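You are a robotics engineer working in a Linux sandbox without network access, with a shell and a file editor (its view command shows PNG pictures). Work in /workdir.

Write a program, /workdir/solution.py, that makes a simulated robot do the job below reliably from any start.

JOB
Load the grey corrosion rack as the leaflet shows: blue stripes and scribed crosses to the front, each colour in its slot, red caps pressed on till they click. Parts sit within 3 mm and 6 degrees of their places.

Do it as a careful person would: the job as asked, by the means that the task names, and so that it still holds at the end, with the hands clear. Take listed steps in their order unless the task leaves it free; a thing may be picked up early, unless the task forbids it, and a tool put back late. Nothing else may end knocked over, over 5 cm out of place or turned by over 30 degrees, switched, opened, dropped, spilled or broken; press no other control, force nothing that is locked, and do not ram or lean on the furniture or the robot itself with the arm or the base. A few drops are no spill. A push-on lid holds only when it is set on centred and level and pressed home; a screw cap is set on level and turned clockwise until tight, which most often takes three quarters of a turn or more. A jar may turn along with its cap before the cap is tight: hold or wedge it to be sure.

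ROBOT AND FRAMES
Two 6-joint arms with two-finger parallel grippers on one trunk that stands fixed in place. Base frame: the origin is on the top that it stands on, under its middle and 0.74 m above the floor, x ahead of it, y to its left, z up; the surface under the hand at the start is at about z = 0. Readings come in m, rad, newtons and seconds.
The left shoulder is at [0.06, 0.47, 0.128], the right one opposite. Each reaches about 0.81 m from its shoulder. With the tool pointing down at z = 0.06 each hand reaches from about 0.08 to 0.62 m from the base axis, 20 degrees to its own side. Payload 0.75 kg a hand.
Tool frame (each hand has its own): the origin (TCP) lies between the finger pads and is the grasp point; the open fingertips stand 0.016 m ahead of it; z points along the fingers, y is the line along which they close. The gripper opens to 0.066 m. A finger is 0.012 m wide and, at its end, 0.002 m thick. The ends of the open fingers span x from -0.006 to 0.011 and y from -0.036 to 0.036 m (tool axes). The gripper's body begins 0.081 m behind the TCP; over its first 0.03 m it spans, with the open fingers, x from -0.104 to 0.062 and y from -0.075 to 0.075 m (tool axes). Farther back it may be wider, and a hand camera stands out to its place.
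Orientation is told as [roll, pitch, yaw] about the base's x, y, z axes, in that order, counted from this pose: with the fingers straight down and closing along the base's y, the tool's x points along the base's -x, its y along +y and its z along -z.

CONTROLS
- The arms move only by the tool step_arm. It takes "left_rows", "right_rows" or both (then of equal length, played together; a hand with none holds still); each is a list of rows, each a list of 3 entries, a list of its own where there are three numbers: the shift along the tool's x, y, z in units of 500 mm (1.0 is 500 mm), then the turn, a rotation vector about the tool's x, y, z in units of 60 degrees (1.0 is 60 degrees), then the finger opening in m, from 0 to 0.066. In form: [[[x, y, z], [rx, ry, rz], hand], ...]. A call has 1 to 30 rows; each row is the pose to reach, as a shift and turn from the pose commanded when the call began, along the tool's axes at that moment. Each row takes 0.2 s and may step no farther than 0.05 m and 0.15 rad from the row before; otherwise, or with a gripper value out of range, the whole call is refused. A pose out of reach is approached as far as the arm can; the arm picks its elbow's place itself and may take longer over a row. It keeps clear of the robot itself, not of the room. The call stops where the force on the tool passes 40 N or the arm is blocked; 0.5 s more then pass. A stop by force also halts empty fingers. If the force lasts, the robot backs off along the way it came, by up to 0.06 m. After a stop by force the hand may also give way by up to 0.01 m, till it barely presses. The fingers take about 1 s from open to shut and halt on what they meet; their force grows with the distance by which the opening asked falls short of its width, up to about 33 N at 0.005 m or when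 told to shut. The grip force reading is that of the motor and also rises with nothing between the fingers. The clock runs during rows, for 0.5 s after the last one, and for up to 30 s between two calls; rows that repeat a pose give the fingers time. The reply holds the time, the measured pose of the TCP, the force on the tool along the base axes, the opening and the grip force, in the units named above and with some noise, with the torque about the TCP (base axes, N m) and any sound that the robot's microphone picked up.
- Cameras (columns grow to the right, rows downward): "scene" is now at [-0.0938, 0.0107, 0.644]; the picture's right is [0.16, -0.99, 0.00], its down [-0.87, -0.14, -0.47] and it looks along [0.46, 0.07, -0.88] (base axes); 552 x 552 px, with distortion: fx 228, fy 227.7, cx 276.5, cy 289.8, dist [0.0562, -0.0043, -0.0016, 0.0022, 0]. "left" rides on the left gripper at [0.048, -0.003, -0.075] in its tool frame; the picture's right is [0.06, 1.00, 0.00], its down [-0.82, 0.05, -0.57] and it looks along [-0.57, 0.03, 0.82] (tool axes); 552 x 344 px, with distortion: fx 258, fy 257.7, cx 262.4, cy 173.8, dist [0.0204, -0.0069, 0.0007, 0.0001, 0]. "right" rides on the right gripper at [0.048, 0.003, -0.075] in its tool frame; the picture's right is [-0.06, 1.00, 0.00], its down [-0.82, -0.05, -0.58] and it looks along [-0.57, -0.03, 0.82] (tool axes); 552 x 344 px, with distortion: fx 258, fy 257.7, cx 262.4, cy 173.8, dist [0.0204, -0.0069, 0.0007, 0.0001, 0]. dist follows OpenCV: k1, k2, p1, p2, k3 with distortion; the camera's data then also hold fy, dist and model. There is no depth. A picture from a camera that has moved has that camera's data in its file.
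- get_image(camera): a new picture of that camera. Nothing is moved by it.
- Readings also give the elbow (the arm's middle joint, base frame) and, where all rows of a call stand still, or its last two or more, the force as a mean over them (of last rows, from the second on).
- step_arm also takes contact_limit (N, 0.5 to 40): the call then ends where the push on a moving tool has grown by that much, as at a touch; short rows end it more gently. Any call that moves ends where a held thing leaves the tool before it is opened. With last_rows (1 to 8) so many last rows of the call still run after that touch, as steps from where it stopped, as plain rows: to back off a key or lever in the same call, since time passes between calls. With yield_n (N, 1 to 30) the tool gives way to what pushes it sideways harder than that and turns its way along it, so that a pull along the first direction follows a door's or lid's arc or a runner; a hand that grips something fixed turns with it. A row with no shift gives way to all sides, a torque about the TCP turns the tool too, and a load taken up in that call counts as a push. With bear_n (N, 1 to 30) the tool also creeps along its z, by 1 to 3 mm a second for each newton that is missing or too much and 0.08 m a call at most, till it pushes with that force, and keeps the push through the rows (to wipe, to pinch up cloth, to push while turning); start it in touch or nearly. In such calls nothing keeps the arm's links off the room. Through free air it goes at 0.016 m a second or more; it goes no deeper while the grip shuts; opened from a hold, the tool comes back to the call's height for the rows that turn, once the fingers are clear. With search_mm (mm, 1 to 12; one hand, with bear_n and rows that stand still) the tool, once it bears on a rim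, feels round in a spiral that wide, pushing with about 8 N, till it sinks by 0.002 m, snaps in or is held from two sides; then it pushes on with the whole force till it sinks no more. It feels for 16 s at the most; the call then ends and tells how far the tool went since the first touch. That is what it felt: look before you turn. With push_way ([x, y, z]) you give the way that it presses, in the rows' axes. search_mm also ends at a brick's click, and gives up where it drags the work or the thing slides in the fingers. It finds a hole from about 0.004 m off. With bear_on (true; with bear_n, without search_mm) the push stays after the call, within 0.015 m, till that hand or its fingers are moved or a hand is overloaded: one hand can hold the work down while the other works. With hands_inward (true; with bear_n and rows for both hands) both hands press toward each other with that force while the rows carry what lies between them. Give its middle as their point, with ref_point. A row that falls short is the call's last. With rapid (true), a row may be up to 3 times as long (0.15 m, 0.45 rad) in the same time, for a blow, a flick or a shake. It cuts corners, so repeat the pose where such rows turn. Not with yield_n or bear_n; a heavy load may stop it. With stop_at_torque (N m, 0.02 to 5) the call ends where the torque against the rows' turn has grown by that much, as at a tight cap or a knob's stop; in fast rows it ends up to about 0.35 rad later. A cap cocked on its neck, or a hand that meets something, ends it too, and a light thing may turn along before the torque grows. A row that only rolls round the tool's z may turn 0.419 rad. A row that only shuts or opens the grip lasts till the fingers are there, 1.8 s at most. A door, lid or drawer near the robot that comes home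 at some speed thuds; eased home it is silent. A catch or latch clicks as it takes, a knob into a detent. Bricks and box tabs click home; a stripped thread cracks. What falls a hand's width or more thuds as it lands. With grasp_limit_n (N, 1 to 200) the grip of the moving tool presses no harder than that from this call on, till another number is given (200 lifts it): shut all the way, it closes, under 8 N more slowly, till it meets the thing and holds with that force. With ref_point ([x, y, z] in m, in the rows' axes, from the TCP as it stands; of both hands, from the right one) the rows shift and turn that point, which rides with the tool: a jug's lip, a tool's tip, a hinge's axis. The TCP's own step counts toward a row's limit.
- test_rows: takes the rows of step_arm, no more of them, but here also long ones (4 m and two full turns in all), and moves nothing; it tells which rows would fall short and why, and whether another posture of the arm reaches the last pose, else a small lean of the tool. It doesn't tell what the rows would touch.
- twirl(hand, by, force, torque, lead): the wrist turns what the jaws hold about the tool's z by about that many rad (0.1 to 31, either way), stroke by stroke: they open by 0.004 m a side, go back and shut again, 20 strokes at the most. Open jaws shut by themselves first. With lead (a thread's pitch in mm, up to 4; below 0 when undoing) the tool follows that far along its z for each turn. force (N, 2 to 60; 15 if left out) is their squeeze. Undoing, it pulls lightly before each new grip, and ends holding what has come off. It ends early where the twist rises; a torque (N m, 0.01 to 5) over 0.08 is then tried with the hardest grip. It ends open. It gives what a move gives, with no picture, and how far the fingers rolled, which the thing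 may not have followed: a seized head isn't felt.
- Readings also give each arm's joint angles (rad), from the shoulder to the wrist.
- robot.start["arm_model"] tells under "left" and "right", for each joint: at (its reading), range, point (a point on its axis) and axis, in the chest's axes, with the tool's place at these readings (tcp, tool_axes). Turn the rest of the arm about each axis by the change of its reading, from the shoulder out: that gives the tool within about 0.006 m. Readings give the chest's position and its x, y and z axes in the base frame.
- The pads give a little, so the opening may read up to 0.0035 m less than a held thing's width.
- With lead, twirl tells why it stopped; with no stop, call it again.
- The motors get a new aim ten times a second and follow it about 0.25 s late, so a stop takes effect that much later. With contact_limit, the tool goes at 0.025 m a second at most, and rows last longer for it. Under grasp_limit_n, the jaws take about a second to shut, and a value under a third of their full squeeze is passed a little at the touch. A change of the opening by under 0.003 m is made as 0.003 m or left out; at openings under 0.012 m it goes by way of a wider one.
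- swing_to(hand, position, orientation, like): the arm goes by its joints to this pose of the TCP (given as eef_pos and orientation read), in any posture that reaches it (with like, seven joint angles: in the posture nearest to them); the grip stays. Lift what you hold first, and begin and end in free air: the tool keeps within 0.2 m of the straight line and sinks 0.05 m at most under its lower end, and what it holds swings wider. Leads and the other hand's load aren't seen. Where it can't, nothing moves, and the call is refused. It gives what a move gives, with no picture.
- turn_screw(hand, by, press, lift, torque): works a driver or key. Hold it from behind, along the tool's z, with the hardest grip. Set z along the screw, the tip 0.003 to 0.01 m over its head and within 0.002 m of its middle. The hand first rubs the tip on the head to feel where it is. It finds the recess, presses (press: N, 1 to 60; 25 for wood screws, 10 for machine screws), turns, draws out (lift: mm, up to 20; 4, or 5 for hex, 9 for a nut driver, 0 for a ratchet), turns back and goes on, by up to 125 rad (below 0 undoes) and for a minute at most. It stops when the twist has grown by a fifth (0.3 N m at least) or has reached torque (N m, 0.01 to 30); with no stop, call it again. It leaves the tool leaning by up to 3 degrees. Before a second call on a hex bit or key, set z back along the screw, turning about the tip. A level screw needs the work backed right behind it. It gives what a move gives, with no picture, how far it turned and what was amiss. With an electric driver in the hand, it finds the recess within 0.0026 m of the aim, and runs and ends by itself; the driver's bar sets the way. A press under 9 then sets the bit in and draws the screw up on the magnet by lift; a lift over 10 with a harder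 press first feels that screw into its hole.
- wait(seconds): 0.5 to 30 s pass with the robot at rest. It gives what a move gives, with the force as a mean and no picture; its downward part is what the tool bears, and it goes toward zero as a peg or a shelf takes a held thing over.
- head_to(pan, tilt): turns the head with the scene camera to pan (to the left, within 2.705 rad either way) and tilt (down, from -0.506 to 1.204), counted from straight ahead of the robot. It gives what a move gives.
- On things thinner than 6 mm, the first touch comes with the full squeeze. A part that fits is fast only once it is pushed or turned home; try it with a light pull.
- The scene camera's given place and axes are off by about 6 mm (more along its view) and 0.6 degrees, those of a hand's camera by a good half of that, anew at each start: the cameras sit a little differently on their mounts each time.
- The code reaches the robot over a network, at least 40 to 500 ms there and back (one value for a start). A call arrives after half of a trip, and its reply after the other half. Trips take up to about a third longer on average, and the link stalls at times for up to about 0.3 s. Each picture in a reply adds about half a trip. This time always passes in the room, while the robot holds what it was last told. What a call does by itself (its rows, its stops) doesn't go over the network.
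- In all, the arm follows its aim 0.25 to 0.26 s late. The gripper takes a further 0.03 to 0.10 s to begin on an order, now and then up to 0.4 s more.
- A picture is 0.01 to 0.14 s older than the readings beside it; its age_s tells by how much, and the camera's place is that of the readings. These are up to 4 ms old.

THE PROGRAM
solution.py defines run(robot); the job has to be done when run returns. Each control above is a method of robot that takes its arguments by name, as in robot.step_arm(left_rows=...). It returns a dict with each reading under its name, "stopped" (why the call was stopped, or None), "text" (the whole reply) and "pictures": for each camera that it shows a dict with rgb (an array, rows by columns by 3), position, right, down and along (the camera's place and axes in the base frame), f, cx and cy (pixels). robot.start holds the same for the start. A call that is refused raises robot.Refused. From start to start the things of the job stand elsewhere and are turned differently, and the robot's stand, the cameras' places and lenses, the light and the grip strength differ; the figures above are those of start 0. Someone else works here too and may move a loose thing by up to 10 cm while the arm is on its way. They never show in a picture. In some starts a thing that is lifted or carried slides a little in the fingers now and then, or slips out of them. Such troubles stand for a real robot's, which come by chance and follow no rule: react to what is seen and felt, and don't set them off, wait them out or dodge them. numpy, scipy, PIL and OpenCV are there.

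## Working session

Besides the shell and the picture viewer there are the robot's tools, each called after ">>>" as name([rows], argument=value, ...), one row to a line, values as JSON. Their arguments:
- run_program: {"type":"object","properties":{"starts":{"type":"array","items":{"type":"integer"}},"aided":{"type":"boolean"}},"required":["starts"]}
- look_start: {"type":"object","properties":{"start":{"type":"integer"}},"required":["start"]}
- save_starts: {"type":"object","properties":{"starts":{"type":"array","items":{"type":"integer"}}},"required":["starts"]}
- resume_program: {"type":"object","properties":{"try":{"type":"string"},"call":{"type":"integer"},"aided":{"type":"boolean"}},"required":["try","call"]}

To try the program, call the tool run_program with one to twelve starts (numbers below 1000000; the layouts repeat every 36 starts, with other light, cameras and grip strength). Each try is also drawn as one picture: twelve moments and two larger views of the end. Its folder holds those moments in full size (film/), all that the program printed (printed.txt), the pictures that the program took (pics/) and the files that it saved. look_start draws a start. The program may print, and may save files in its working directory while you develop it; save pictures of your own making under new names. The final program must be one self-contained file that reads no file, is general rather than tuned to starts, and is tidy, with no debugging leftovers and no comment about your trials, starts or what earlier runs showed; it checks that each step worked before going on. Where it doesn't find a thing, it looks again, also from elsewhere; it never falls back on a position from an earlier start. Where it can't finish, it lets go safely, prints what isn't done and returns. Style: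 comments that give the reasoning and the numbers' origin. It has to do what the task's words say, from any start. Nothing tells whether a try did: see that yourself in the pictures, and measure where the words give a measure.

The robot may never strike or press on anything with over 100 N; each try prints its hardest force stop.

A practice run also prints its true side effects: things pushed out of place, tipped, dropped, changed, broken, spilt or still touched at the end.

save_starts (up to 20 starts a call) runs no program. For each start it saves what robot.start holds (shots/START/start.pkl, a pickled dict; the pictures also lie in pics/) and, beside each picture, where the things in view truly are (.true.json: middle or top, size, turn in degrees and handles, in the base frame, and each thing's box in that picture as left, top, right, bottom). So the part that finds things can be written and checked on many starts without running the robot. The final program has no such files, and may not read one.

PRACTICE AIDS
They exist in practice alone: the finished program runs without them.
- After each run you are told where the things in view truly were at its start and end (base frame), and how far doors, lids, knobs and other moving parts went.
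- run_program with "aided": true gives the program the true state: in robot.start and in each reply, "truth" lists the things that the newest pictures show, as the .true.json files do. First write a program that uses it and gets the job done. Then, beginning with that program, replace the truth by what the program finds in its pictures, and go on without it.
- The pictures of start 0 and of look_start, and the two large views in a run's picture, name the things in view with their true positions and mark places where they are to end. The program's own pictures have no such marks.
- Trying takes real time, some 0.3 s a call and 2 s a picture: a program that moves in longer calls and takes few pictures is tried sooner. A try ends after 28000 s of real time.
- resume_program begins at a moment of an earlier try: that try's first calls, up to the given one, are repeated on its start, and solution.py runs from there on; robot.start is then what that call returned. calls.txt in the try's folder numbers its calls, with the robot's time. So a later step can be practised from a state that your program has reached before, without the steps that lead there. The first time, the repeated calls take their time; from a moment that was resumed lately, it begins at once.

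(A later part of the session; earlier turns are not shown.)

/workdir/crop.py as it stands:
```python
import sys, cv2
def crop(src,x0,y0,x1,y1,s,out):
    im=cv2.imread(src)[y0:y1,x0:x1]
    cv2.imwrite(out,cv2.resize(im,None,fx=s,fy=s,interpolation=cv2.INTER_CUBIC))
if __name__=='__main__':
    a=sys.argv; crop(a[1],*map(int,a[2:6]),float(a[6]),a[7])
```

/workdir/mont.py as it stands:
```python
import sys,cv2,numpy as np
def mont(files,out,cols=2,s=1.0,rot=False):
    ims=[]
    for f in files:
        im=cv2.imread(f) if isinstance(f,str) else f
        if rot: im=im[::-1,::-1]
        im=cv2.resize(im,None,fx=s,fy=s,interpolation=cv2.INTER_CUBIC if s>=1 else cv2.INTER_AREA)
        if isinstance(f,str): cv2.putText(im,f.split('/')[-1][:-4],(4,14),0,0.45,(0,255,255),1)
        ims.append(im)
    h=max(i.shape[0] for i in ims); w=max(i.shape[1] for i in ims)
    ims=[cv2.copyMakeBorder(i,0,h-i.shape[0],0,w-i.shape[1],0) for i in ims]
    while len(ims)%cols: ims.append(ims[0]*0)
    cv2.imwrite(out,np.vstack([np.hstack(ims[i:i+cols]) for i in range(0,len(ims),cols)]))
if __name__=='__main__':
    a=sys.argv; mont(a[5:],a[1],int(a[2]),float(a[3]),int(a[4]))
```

View /workdir/v/a.png

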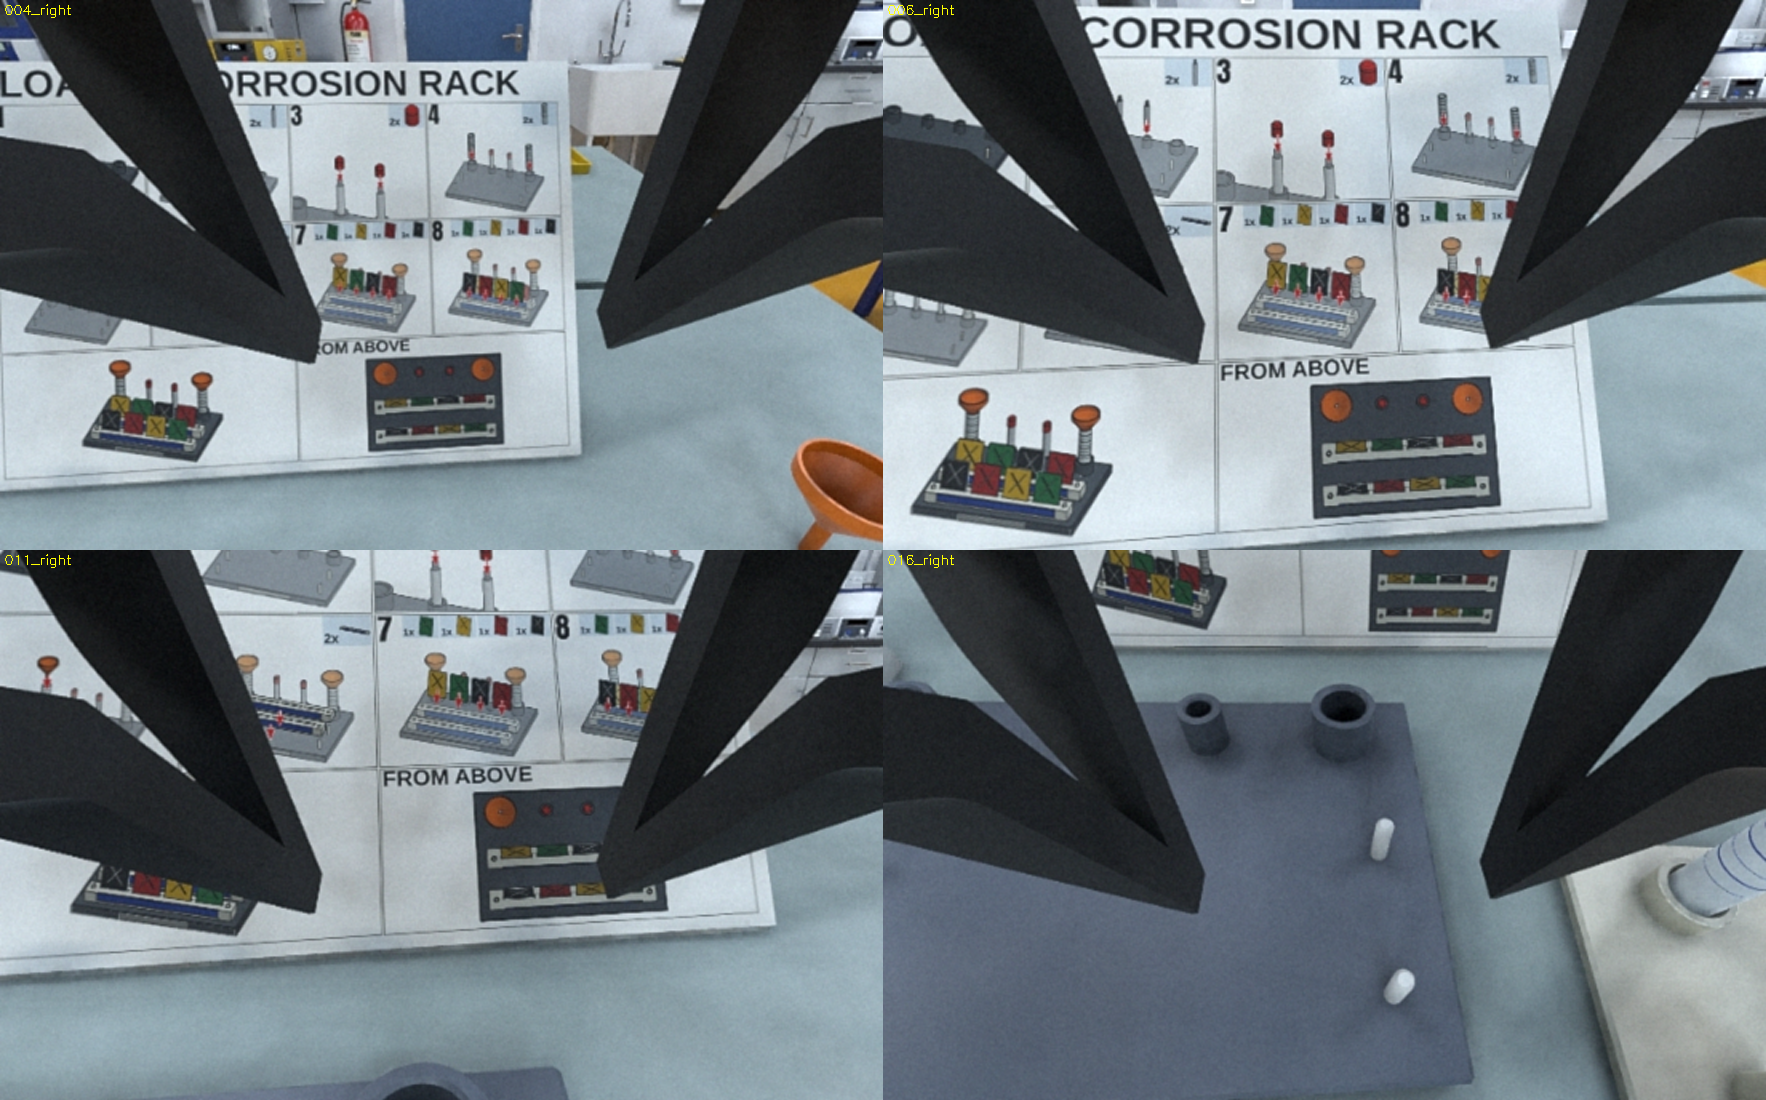

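View /workdir/v/b.png

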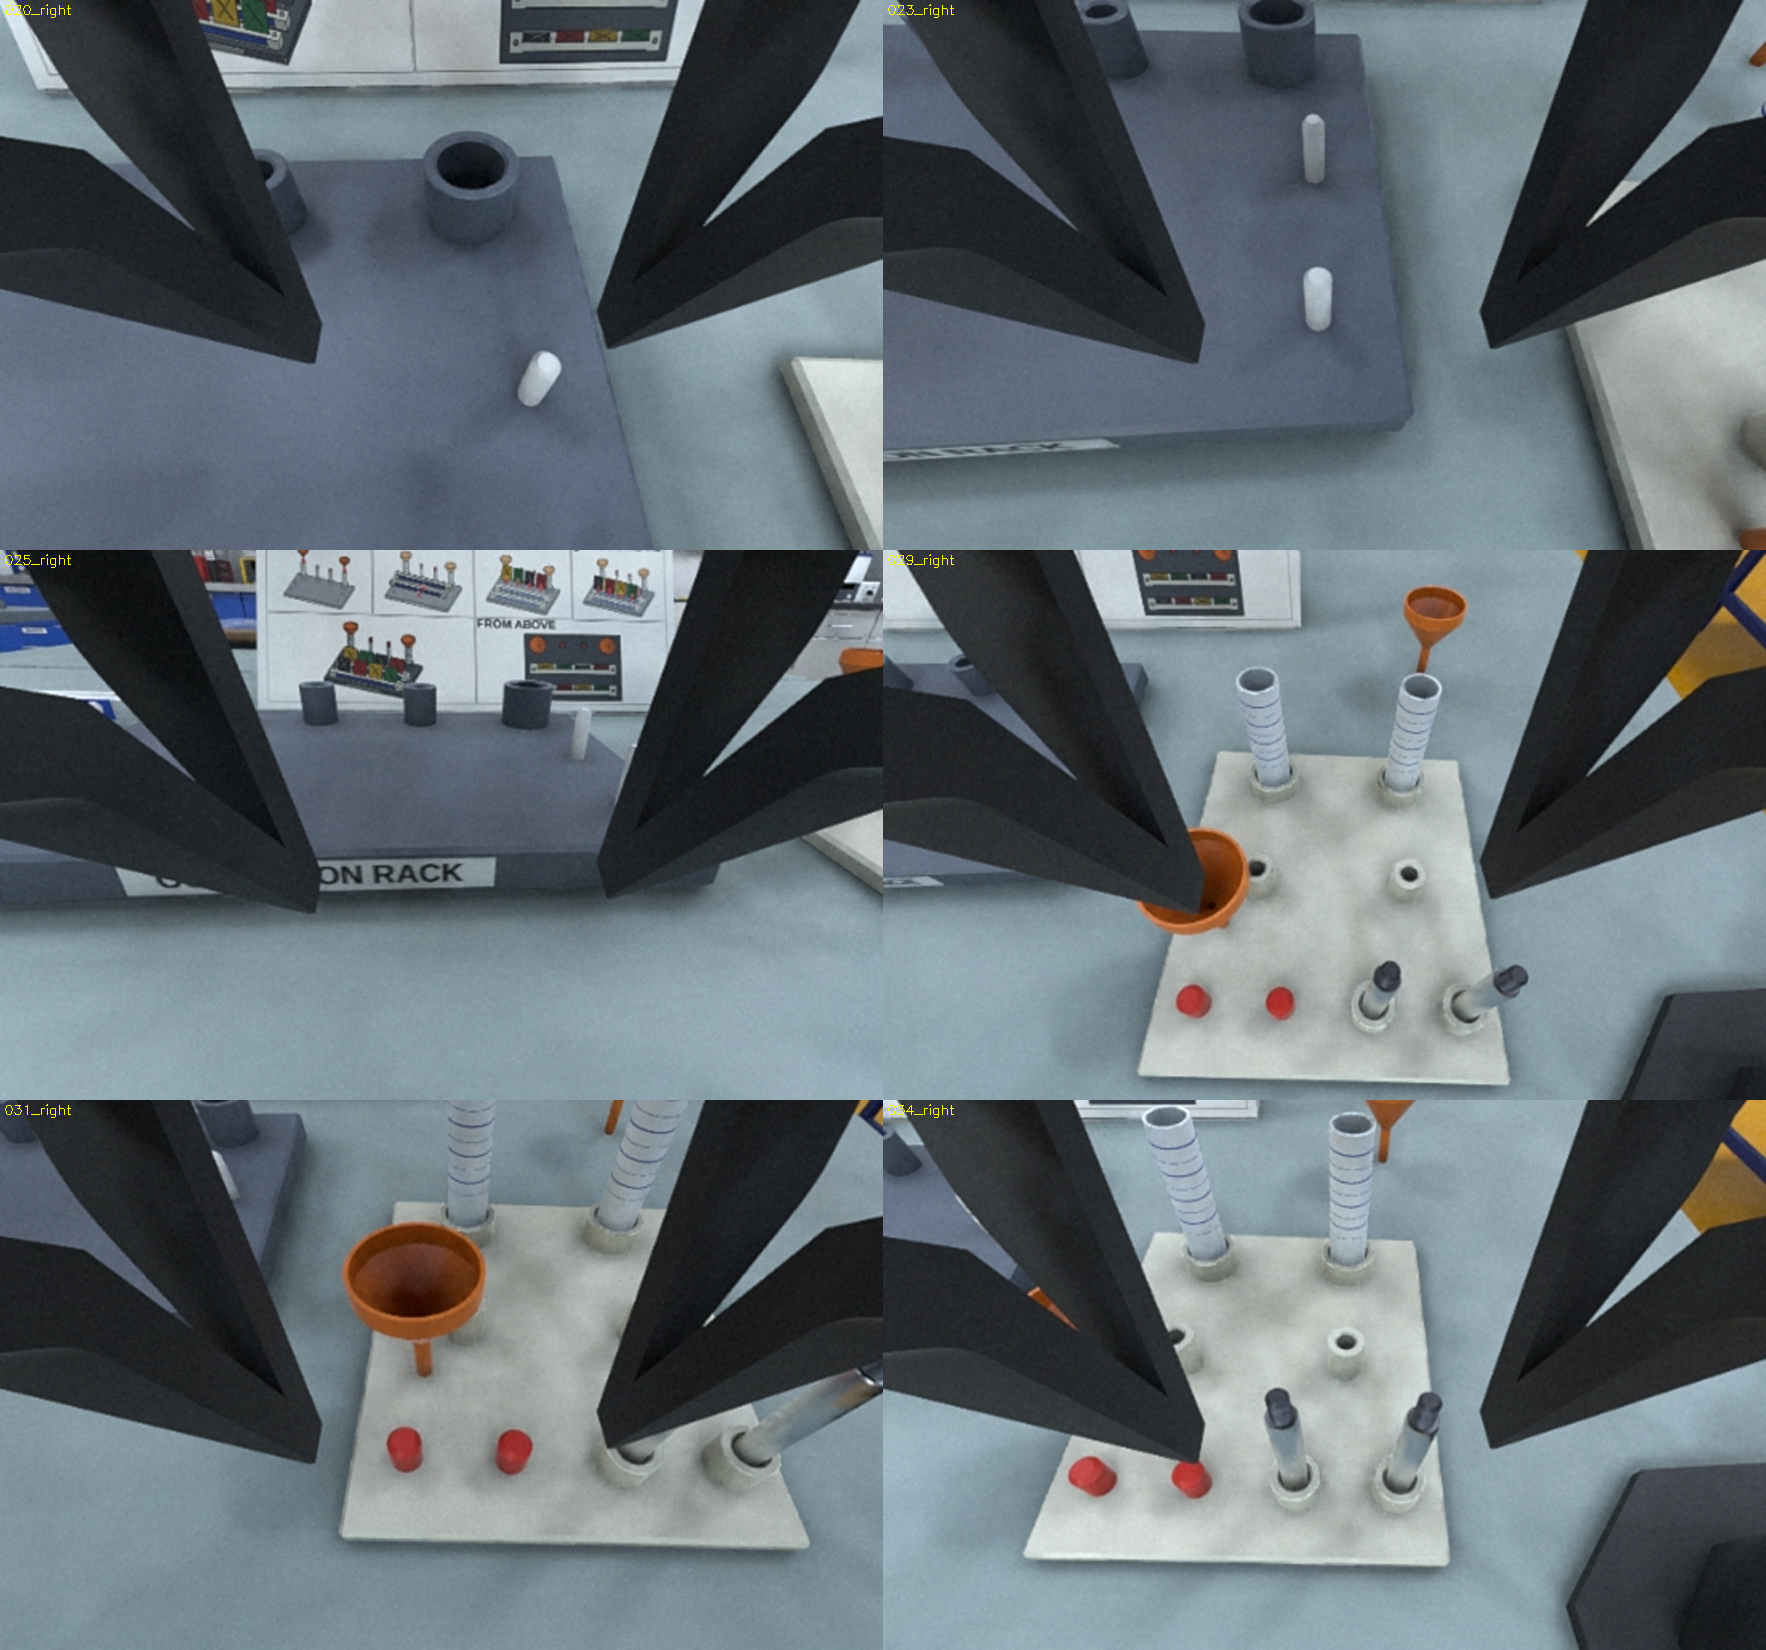

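View /workdir/v/c.png

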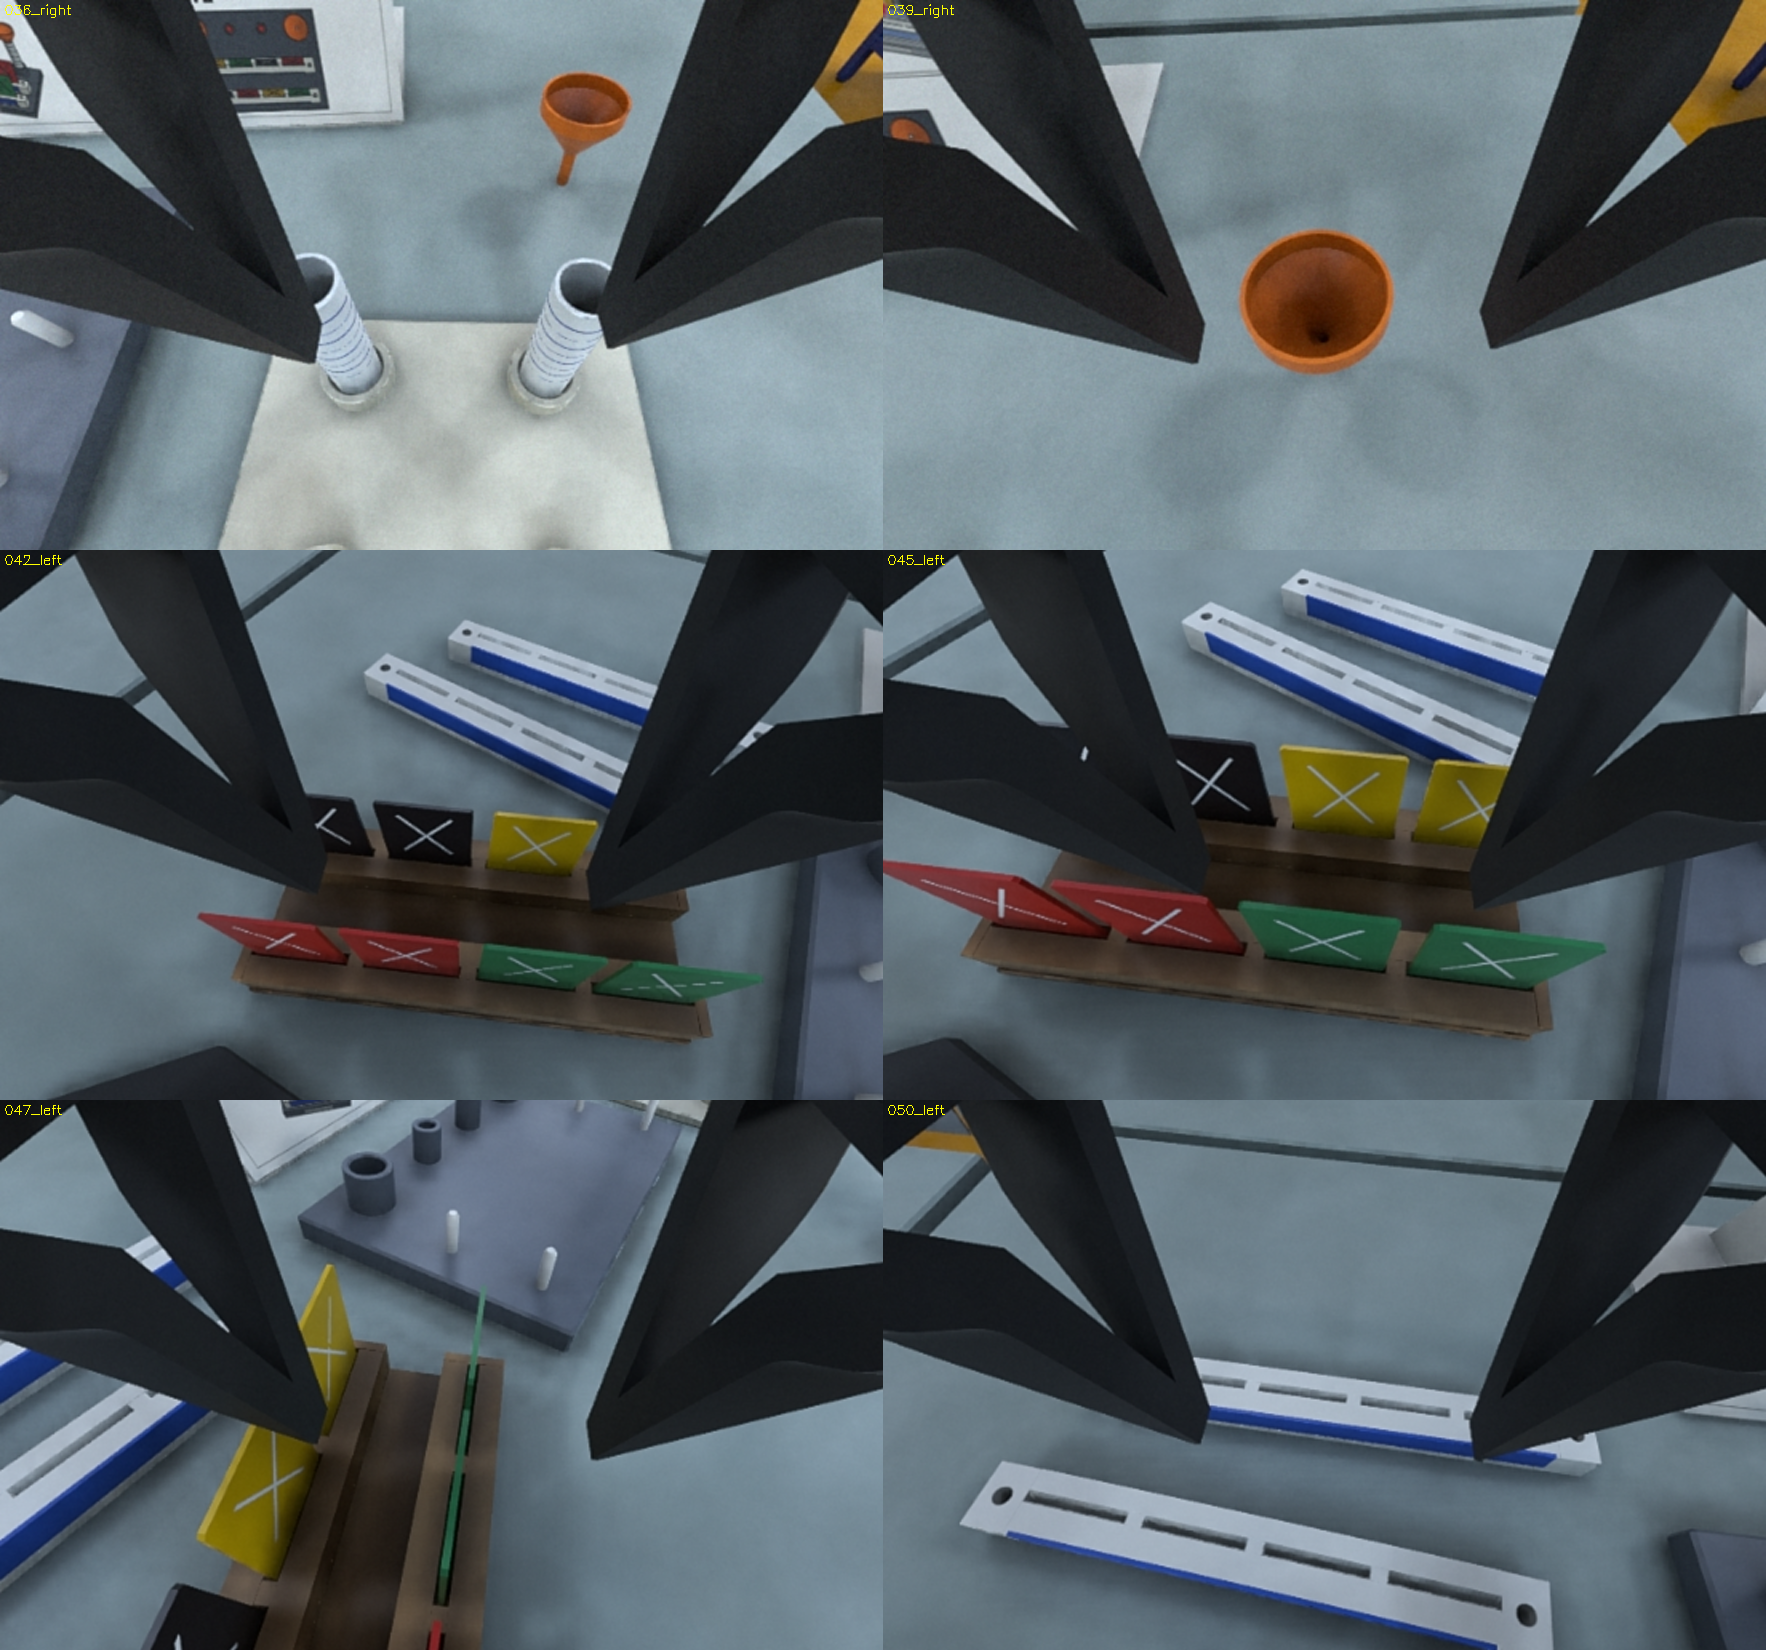

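View /workdir/v/d.png

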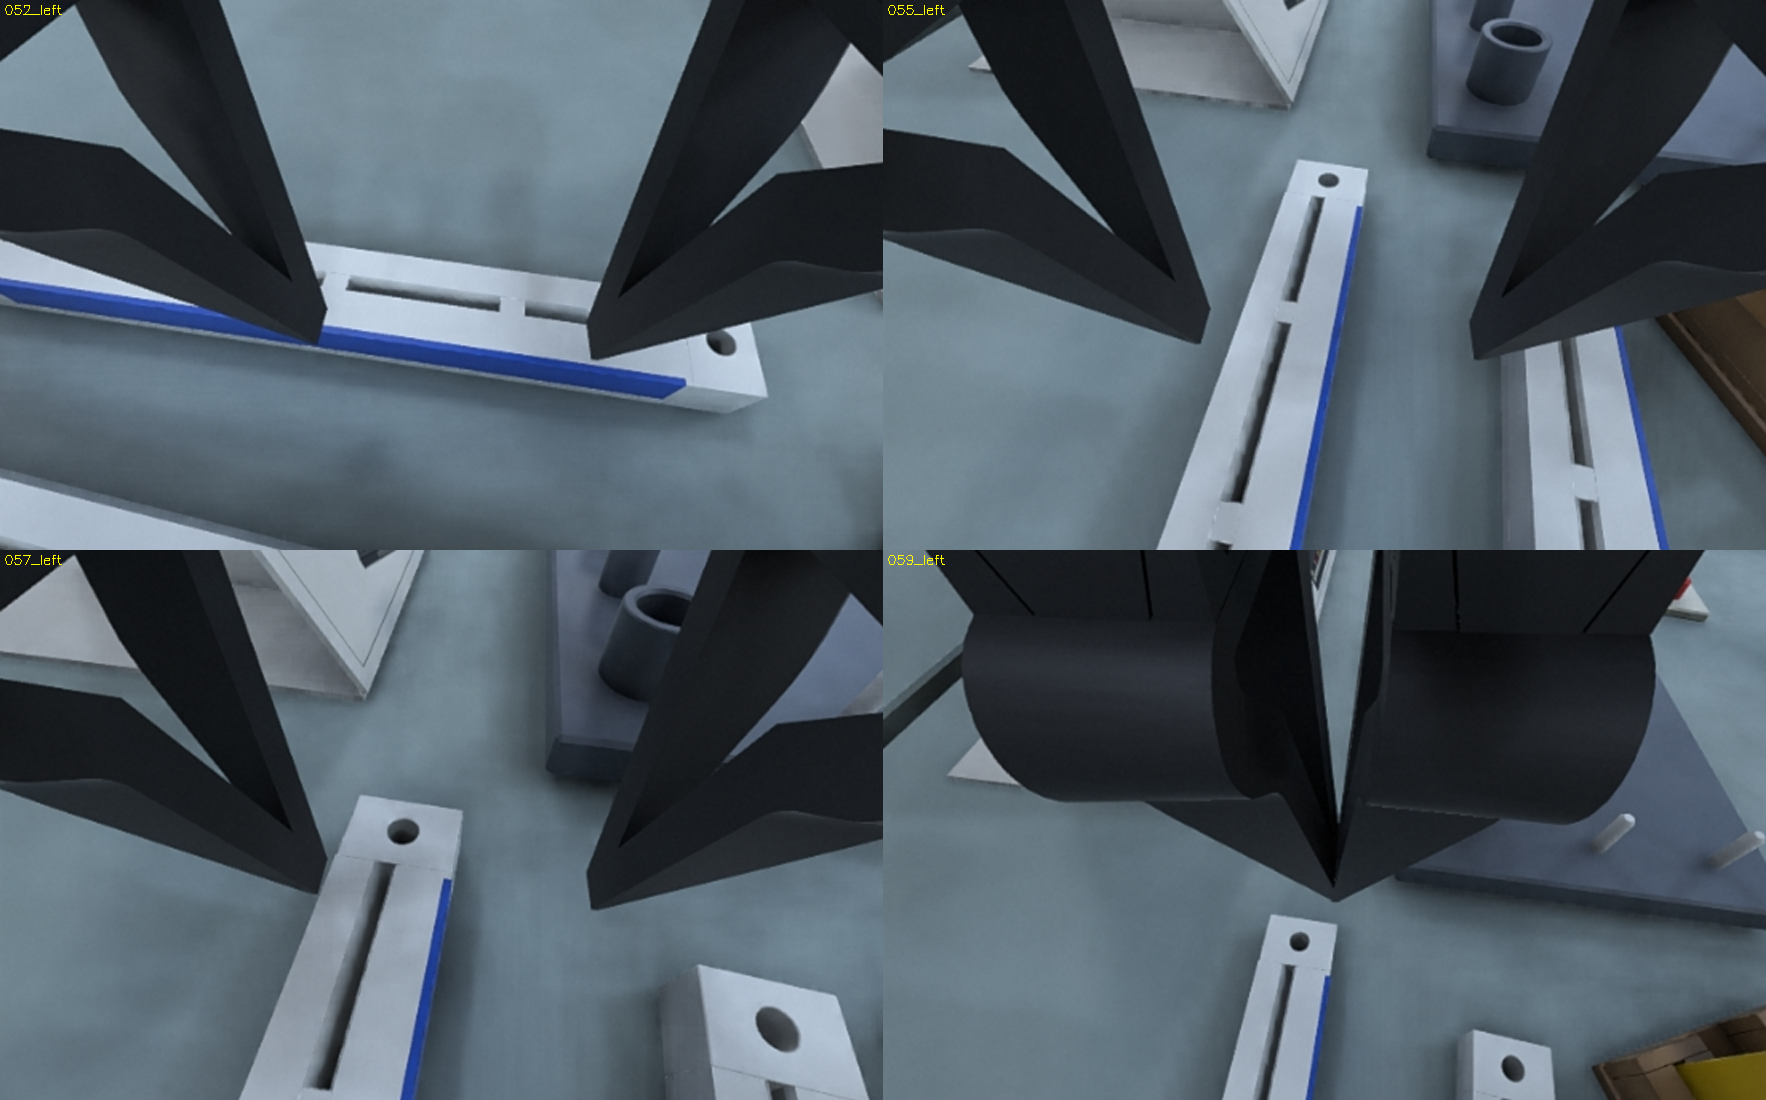

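```bash
cd /workdir
python3 - <<'E'
import pickle,numpy as np,cv2
d=pickle.load(open('shots/0/start.pkl','rb'))['pictures']['scene']
def ray(p,uv):
    K=np.array([[p['f'],0,p['cx']],[0,p['fy'],p['cy']],[0,0,1]])
    n=cv2.undistortPoints(np.array([[uv]],float),K,p['dist'])[0,0]
    return p['right']*n[0]+p['down']*n[1]+p['along']
def hit(p,uv,z):
    r=ray(p,uv); return p['position']+r*(z-p['position'][2])/r[2]
f=lambda u,v:(u/4+100-.375,v/4+90-.375)
for n,uv,z in [('rl',(543,531),.018),('rr',(888,569),.018),('fr',(868,778),.018),('fl',(487,732),.018),('p',(545,632),.018),('p',(524,698),.018),('p',(846,668),.018),('p',(839,738),.018),('s',(577,541),.045),('s',(667,554),.045),('s',(748,563),.045),('s',(841,570),.045),('tray',(970,683),.01),('tray',(1223,716),.01),('tray',(1228,1001),.01),('tray',(936,938),.01),('leaf',(600,484),0),('leaf',(1053,528),0),('cap',(980,895),.02),('cap',(1048,909),.02),('bar',(228,443),.022),('bar',(519,483),.022)]:
    print(n,hit(d,f(*uv),z).round(3))
L=pickle.load(open('runs/004_start0/log.pkl','rb'))
print(L[3][1].keys(), L[3][1]['taken'], L[3][1]['text'])
print({k:v for k,v in L[3][1]['pictures']['right'].items() if k!='rgb'})
print(L[2][1]['text'])
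print([t['name'] for t in L[-1][1]['truth']], L[-1][1]['truth'][:1])
E
```

```text
rl [0.486 0.257 0.018]
rr [ 0.49  -0.057  0.018]
fr [ 0.274 -0.057  0.018]
fl [0.267 0.25  0.018]
p [0.374 0.228 0.018]
p [0.304 0.229 0.018]
p [ 0.377 -0.031  0.018]
p [ 0.307 -0.031  0.018]
s [0.454 0.215 0.045]
s [0.452 0.135 0.045]
s [0.454 0.064 0.045]
s [ 0.458 -0.015  0.045]
tray [ 0.384 -0.135  0.01 ]
tray [ 0.381 -0.335  0.01 ]
tray [ 0.14  -0.315  0.01 ]
tray [ 0.153 -0.117  0.01 ]
leaf [0.57  0.224 0.   ]
leaf [ 0.579 -0.206  0.   ]
cap [ 0.188 -0.145  0.02 ]
cap [ 0.185 -0.193  0.02 ]
bar [0.538 0.575 0.022]
bar [0.536 0.292 0.022]
dict_keys(['stopped', 'text', 'taken', 'truth', 'pictures'])  taken
{'position': array([ 0.3417, -0.097 ,  0.2857]), 'right': array([0.0473, 0.9988, 0.0095]), 'down': array([ 0.4612, -0.0303,  0.8868]), 'along': array([ 0.886 , -0.0376, -0.4621]), 'f': 258.0, 'cx': 262.4, 'cy': 173.8, 'fy': 257.7, 'dist': array([ 0.0204, -0.0069,  0.0007,  0.0001,  0.    ]), 'model': 'radial', 'age_s': 0.029}
clock: 4.6
left_eef_pos: [0.2512, 0.45, 0.2973]
left_orientation: [0.002, 0.018, 0.0]
left_ft_force: [4.1, 0.0, 4.5]
left_wrist_torque: [0.07, 0.2, 0.05]
left_opening: 0.066
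left_grip_force: 0.0
left_joint angles: [0.103, -0.508, 0.0, 1.817, 0.0, 1.852, 0.103]
left_elbow: [-0.0332, 0.4801, 0.419]
right_eef_pos: [0.4171, -0.1007, 0.2406]
right_orientation: [-0.021, -0.478, 0.017]
right_ft_force: [-7.0, -9.2, -3.6]
right_wrist_torque: [-0.05, 0.14, -0.02]
right_opening: 0.066
right_grip_force: 0.0
right_joint angles: [0.951, 0.347, 0.0, 1.129, -0.398, 1.398, 0.955]
right_elbow: [0.1519, -0.3409, 0.39]
chest position: [0.0, 0.0001, 0.1279]
chest axes: [[1.0, 0.0, 0.0], [0.0, 1.0, 0.0], [0.0, 0.0, 1.0]]
head pan, tilt: [0.161, 1.084]
['slotted bar', 'slotted bar', 'scribed panel', 'scribed panel', 'scribed panel', 'scribed panel', 'scribed panel', 'scribed panel', 'scribed panel', 'scribed panel', 'rod sample', 'measuring tube', 'fog funnel', 'rod sample', 'measuring tube', 'fog funnel'] [{'name': 'slotted bar', 'centre': [0.429, 0.463, 0.011], 'size': [0.276, 0.032, 0.022], 'yaw': -95.0, 'tilt': 0, 'foot_top_z': [0.0, 0.022]}]
```

```bash
cd /workdir; cat > kin.py <<'E'
import numpy as np
from scipy.spatial.transform import Rotation as Rot
R0=np.diag([-1.,1,-1])
def Rx(a): c,s=np.cos(a),np.sin(a); return np.array([[1,0,0],[0,c,-s],[0,s,c]])
def Ry(a): c,s=np.cos(a),np.sin(a); return np.array([[c,0,s],[0,1,0],[-s,0,c]])
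def Rz(a): c,s=np.cos(a),np.sin(a); return np.array([[c,-s,0],[s,c,0],[0,0,1]])
def pose(R=np.eye(3),p=(0,0,0)):
    T=np.eye(4); T[:3,:3]=R; T[:3,3]=p; return T
def inv(T): return pose(T[:3,:3].T,-T[:3,:3].T@T[:3,3])
def rv(R): return Rot.from_matrix(R).as_rotvec()
def ex(v): return Rot.from_rotvec(v).as_matrix()
def rpy(R): return Rot.from_matrix(R@R0).as_euler('xyz')
def from_rpy(o): return Rot.from_euler('xyz',o).as_matrix()@R0
SIDE={'left':1,'right':-1}
def sgn(h): return np.array([-1,1,1,-1,1,-1.]) if h=='left' else np.ones(6)
def canon(h,q7): return np.array(q7)[[0,1,3,4,5,6]]*sgn(h)
def uncanon(h,q): q=q*sgn(h); return [q[0],q[1],0.,q[2],q[3],q[4],q[5]]
def chain(h,q):
    S=np.array([.06,.47*SIDE[h],.128]); R1=Rz(q[0]); R2=R1@Ry(q[1]); E=S+R2@[.06,0,.3]
    R3=R2@Ry(q[2]); W=E+R3[:,2]*.3; R4=R3@Rz(q[3]); R5=R4@Ry(q[4]); R6=R5@Rz(q[5])
    T=pose(R6,W+R6[:,2]*.1998)
    return T,np.array([S,S,E,W,W,W]),np.array([R1[:,2],R2[:,1],R3[:,1],R3[:,2],R5[:,1],R6[:,2]])
def fk(h,q): return chain(h,q)[0]
def jac(h,q):
    T,P,A=chain(h,q); return np.vstack([np.cross(A,T[:3,3]-P).T,A.T])
LO=np.array([-3.054,-1.815,.035,-3.054,-1.8326,-3.054]); HI=np.array([3.054,1.2217,3.1067,3.054,2.199,3.054])
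def ik(h,T):
    W=T[:3,3]-T[:3,2]*.1998-[.06,.47*SIDE[h],.128]
    r=np.hypot(W[0],W[1]); d=np.hypot(r,W[2]); a=np.hypot(.06,.3); b=.3; o=np.arctan2(.06,.3)
    c=(d*d-a*a-b*b)/(2*a*b)
    if abs(c)>1: return []
    e=np.arccos(c); q1=np.arctan2(W[1],W[0]); q2=np.arctan2(r,W[2])-np.arctan2(b*np.sin(e),a+b*np.cos(e))-o; q3=e+o
    M=(Rz(q1)@Ry(q2+q3)).T@T[:3,:3]; out=[]
    for s in (1,-1):
        q=np.array([q1,q2,q3,np.arctan2(s*M[1,2],s*M[0,2]),s*np.arccos(np.clip(M[2,2],-1,1)),np.arctan2(s*M[2,1],-s*M[2,0])])
        if (q>LO).all() and (q<HI).all(): out.append(q)
    return out
def tool(p,yaw=0,tilt=0,spin=0):
    return pose(Rz(yaw)@Ry(-tilt)@R0@Rz(spin),p)
E
cat > solution.py <<'E'
import sys; sys.path.insert(0,'/workdir')
from kin import *
import pickle,time
def run(robot):
    log=[]; last={}; cmd={}
    def go(h,T):
        q=ik(h,T)
        if not q: print('no ik',T[:3,3]); return False
        try: r=robot.swing_to(hand=h,position=list(T[:3,3]),orientation=list(rpy(T[:3,:3])),like=uncanon(h,q[0]))
        except robot.Refused as e: print('refused',T[:3,3],e); return False
        cmd[h]=T; last['r']=r; return True
    def pic(c,tag=''):
        r=robot.wait(seconds=0.5); r.pop('truth',None)
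        p=robot.get_image(camera=c)['pictures'][c]
        log.append(dict(tag=tag,cam=c,pic=p,r=r,cmd=dict(cmd)))
    def look(h,target,dist,yaw,tilt,tag,spin=0):
        # aim a point a little on the camera's side of the fingers at the target
        T=tool((0,0,0),yaw,tilt,spin); d=np.array([-.42,0,.907])
        T[:3,3]=np.array(target)-T[:3,:3]@(np.array([.048,0,-.075])+d*dist)
        if T[2,3]<0.06: print('low',T[:3,3]); return
        if go(h,T): pic(h,tag)
    def step(h,d,op=.066,n=2):
        T=cmd[h]; v=T[:3,:3].T@np.array(d)
        robot.step_arm(**{h+'_rows':[[list(v/.5),[0,0,0],op]]*n}); cmd[h]=pose(T[:3,:3],T[:3,3]+d)
    rng=np.random.default_rng(0)
    go('right',tool((.35,-.45,.25)))
    C=np.array([.38,.1,.02])
    for i in range(26):
        look('left',C+[rng.uniform(-.05,.06),rng.uniform(-.03,.1),0],rng.uniform(.2,.36),rng.uniform(-2.2,.6),rng.uniform(-.2,.35),'rack')
    look('left',C+[0,.08,0],.22,-.5,.1,'rack')
    for ax in range(3):
        for d in (1,1,1,2,2,-1,-1,-1,-2,-2):
            step('left',np.eye(3)[ax]*d*.001); pic('left','step')
    go('left',tool((.3,.42,.25)))
    for i in range(20):
        look('right',C+[rng.uniform(-.07,.06),rng.uniform(-.12,-.03),0],rng.uniform(.22,.36),rng.uniform(-.3,1.6),rng.uniform(0,.5),'rack')
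    # one gripper seen by the other
    go('left',tool((.28,.2,.25),-1.57,.96))
    for yaw,op in ((0,.066),(1.57,.066),(1.57,0.),(.8,0.),(0,0.)):
        go('right',tool((.28,-.06,.16),yaw)); step('right',np.zeros(3),op,7); pic('left','gripper')
    go('left',tool((.25,.35,.25)))
    go('right',tool((.36,-.45,.2),0,-.2))
    for op in (0,.002,.006,.012,.015,.024,.032,.04,.05,.058,.066):
        step('right',np.zeros(3),op,6); pic('right','fingers')
    pickle.dump(log,open('log.pkl','wb'))
E
```

```text
(no output)
```

>>> run_program(starts=[0])

```text
start 0: the program ran to its end; ended at 410 s after 286 calls; force stops 0; side effects: none; picture: runs/005_start0/film.png
truly, at the start (base frame, m): slotted bar middle [0.429, 0.463, 0.011], turned -95.0 degrees; slotted bar middle [0.513, 0.424, 0.011], turned -92.0 degrees; scribed panel middle [0.277, 0.519, 0.051], turned -68.0 degrees; scribed panel middle [0.218, 0.496, 0.051], turned -68.0 degrees; scribed panel middle [0.322, 0.408, 0.051], turned -68.0 degrees; scribed panel middle [0.262, 0.384, 0.051], turned -68.0 degrees; scribed panel middle [0.344, 0.352, 0.051], turned -68.0 degrees; scribed panel middle [0.284, 0.328, 0.051], turned -68.0 degrees; scribed panel middle [0.299, 0.464, 0.051], turned -68.0 degrees; scribed panel middle [0.24, 0.44, 0.051], turned -68.0 degrees; rod sample middle [0.163, -0.244, 0.057], turned -95.0 degrees; measuring tube middle [0.328, -0.185, 0.06], turned -95.0 degrees; fog funnel middle [0.218, -0.155, 0.046], turned 176.0 degrees; rod sample middle [0.159, -0.294, 0.057], turned -95.0 degrees; measuring tube middle [0.32, -0.28, 0.06], turned -95.0 degrees; fog funnel middle [0.475, -0.324, 0.036], turned -47.0 degrees
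truly, at the end (base frame, m): slotted bar middle [0.429, 0.463, 0.011], turned -95.0 degrees; slotted bar middle [0.513, 0.424, 0.011], turned -92.0 degrees; scribed panel middle [0.277, 0.519, 0.051], turned -68.0 degrees; scribed panel middle [0.218, 0.496, 0.051], turned -68.0 degrees; scribed panel middle [0.322, 0.408, 0.051], turned -68.0 degrees; scribed panel middle [0.262, 0.384, 0.051], turned -68.0 degrees; scribed panel middle [0.344, 0.352, 0.051], turned -68.0 degrees; scribed panel middle [0.284, 0.328, 0.051], turned -68.0 degrees; scribed panel middle [0.299, 0.464, 0.051], turned -68.0 degrees; scribed panel middle [0.24, 0.44, 0.051], turned -68.0 degrees; rod sample middle [0.163, -0.244, 0.057], turned -95.0 degrees; measuring tube middle [0.328, -0.185, 0.06], turned -95.0 degrees; fog funnel middle [0.218, -0.155, 0.046], turned 176.0 degrees; rod sample middle [0.159, -0.294, 0.057], turned -95.0 degrees; measuring tube middle [0.32, -0.28, 0.06], turned -95.0 degrees; fog funnel middle [0.475, -0.324, 0.036], turned -47.0 degrees
no ik [0.38869914 0.01037327 0.15903949]
```

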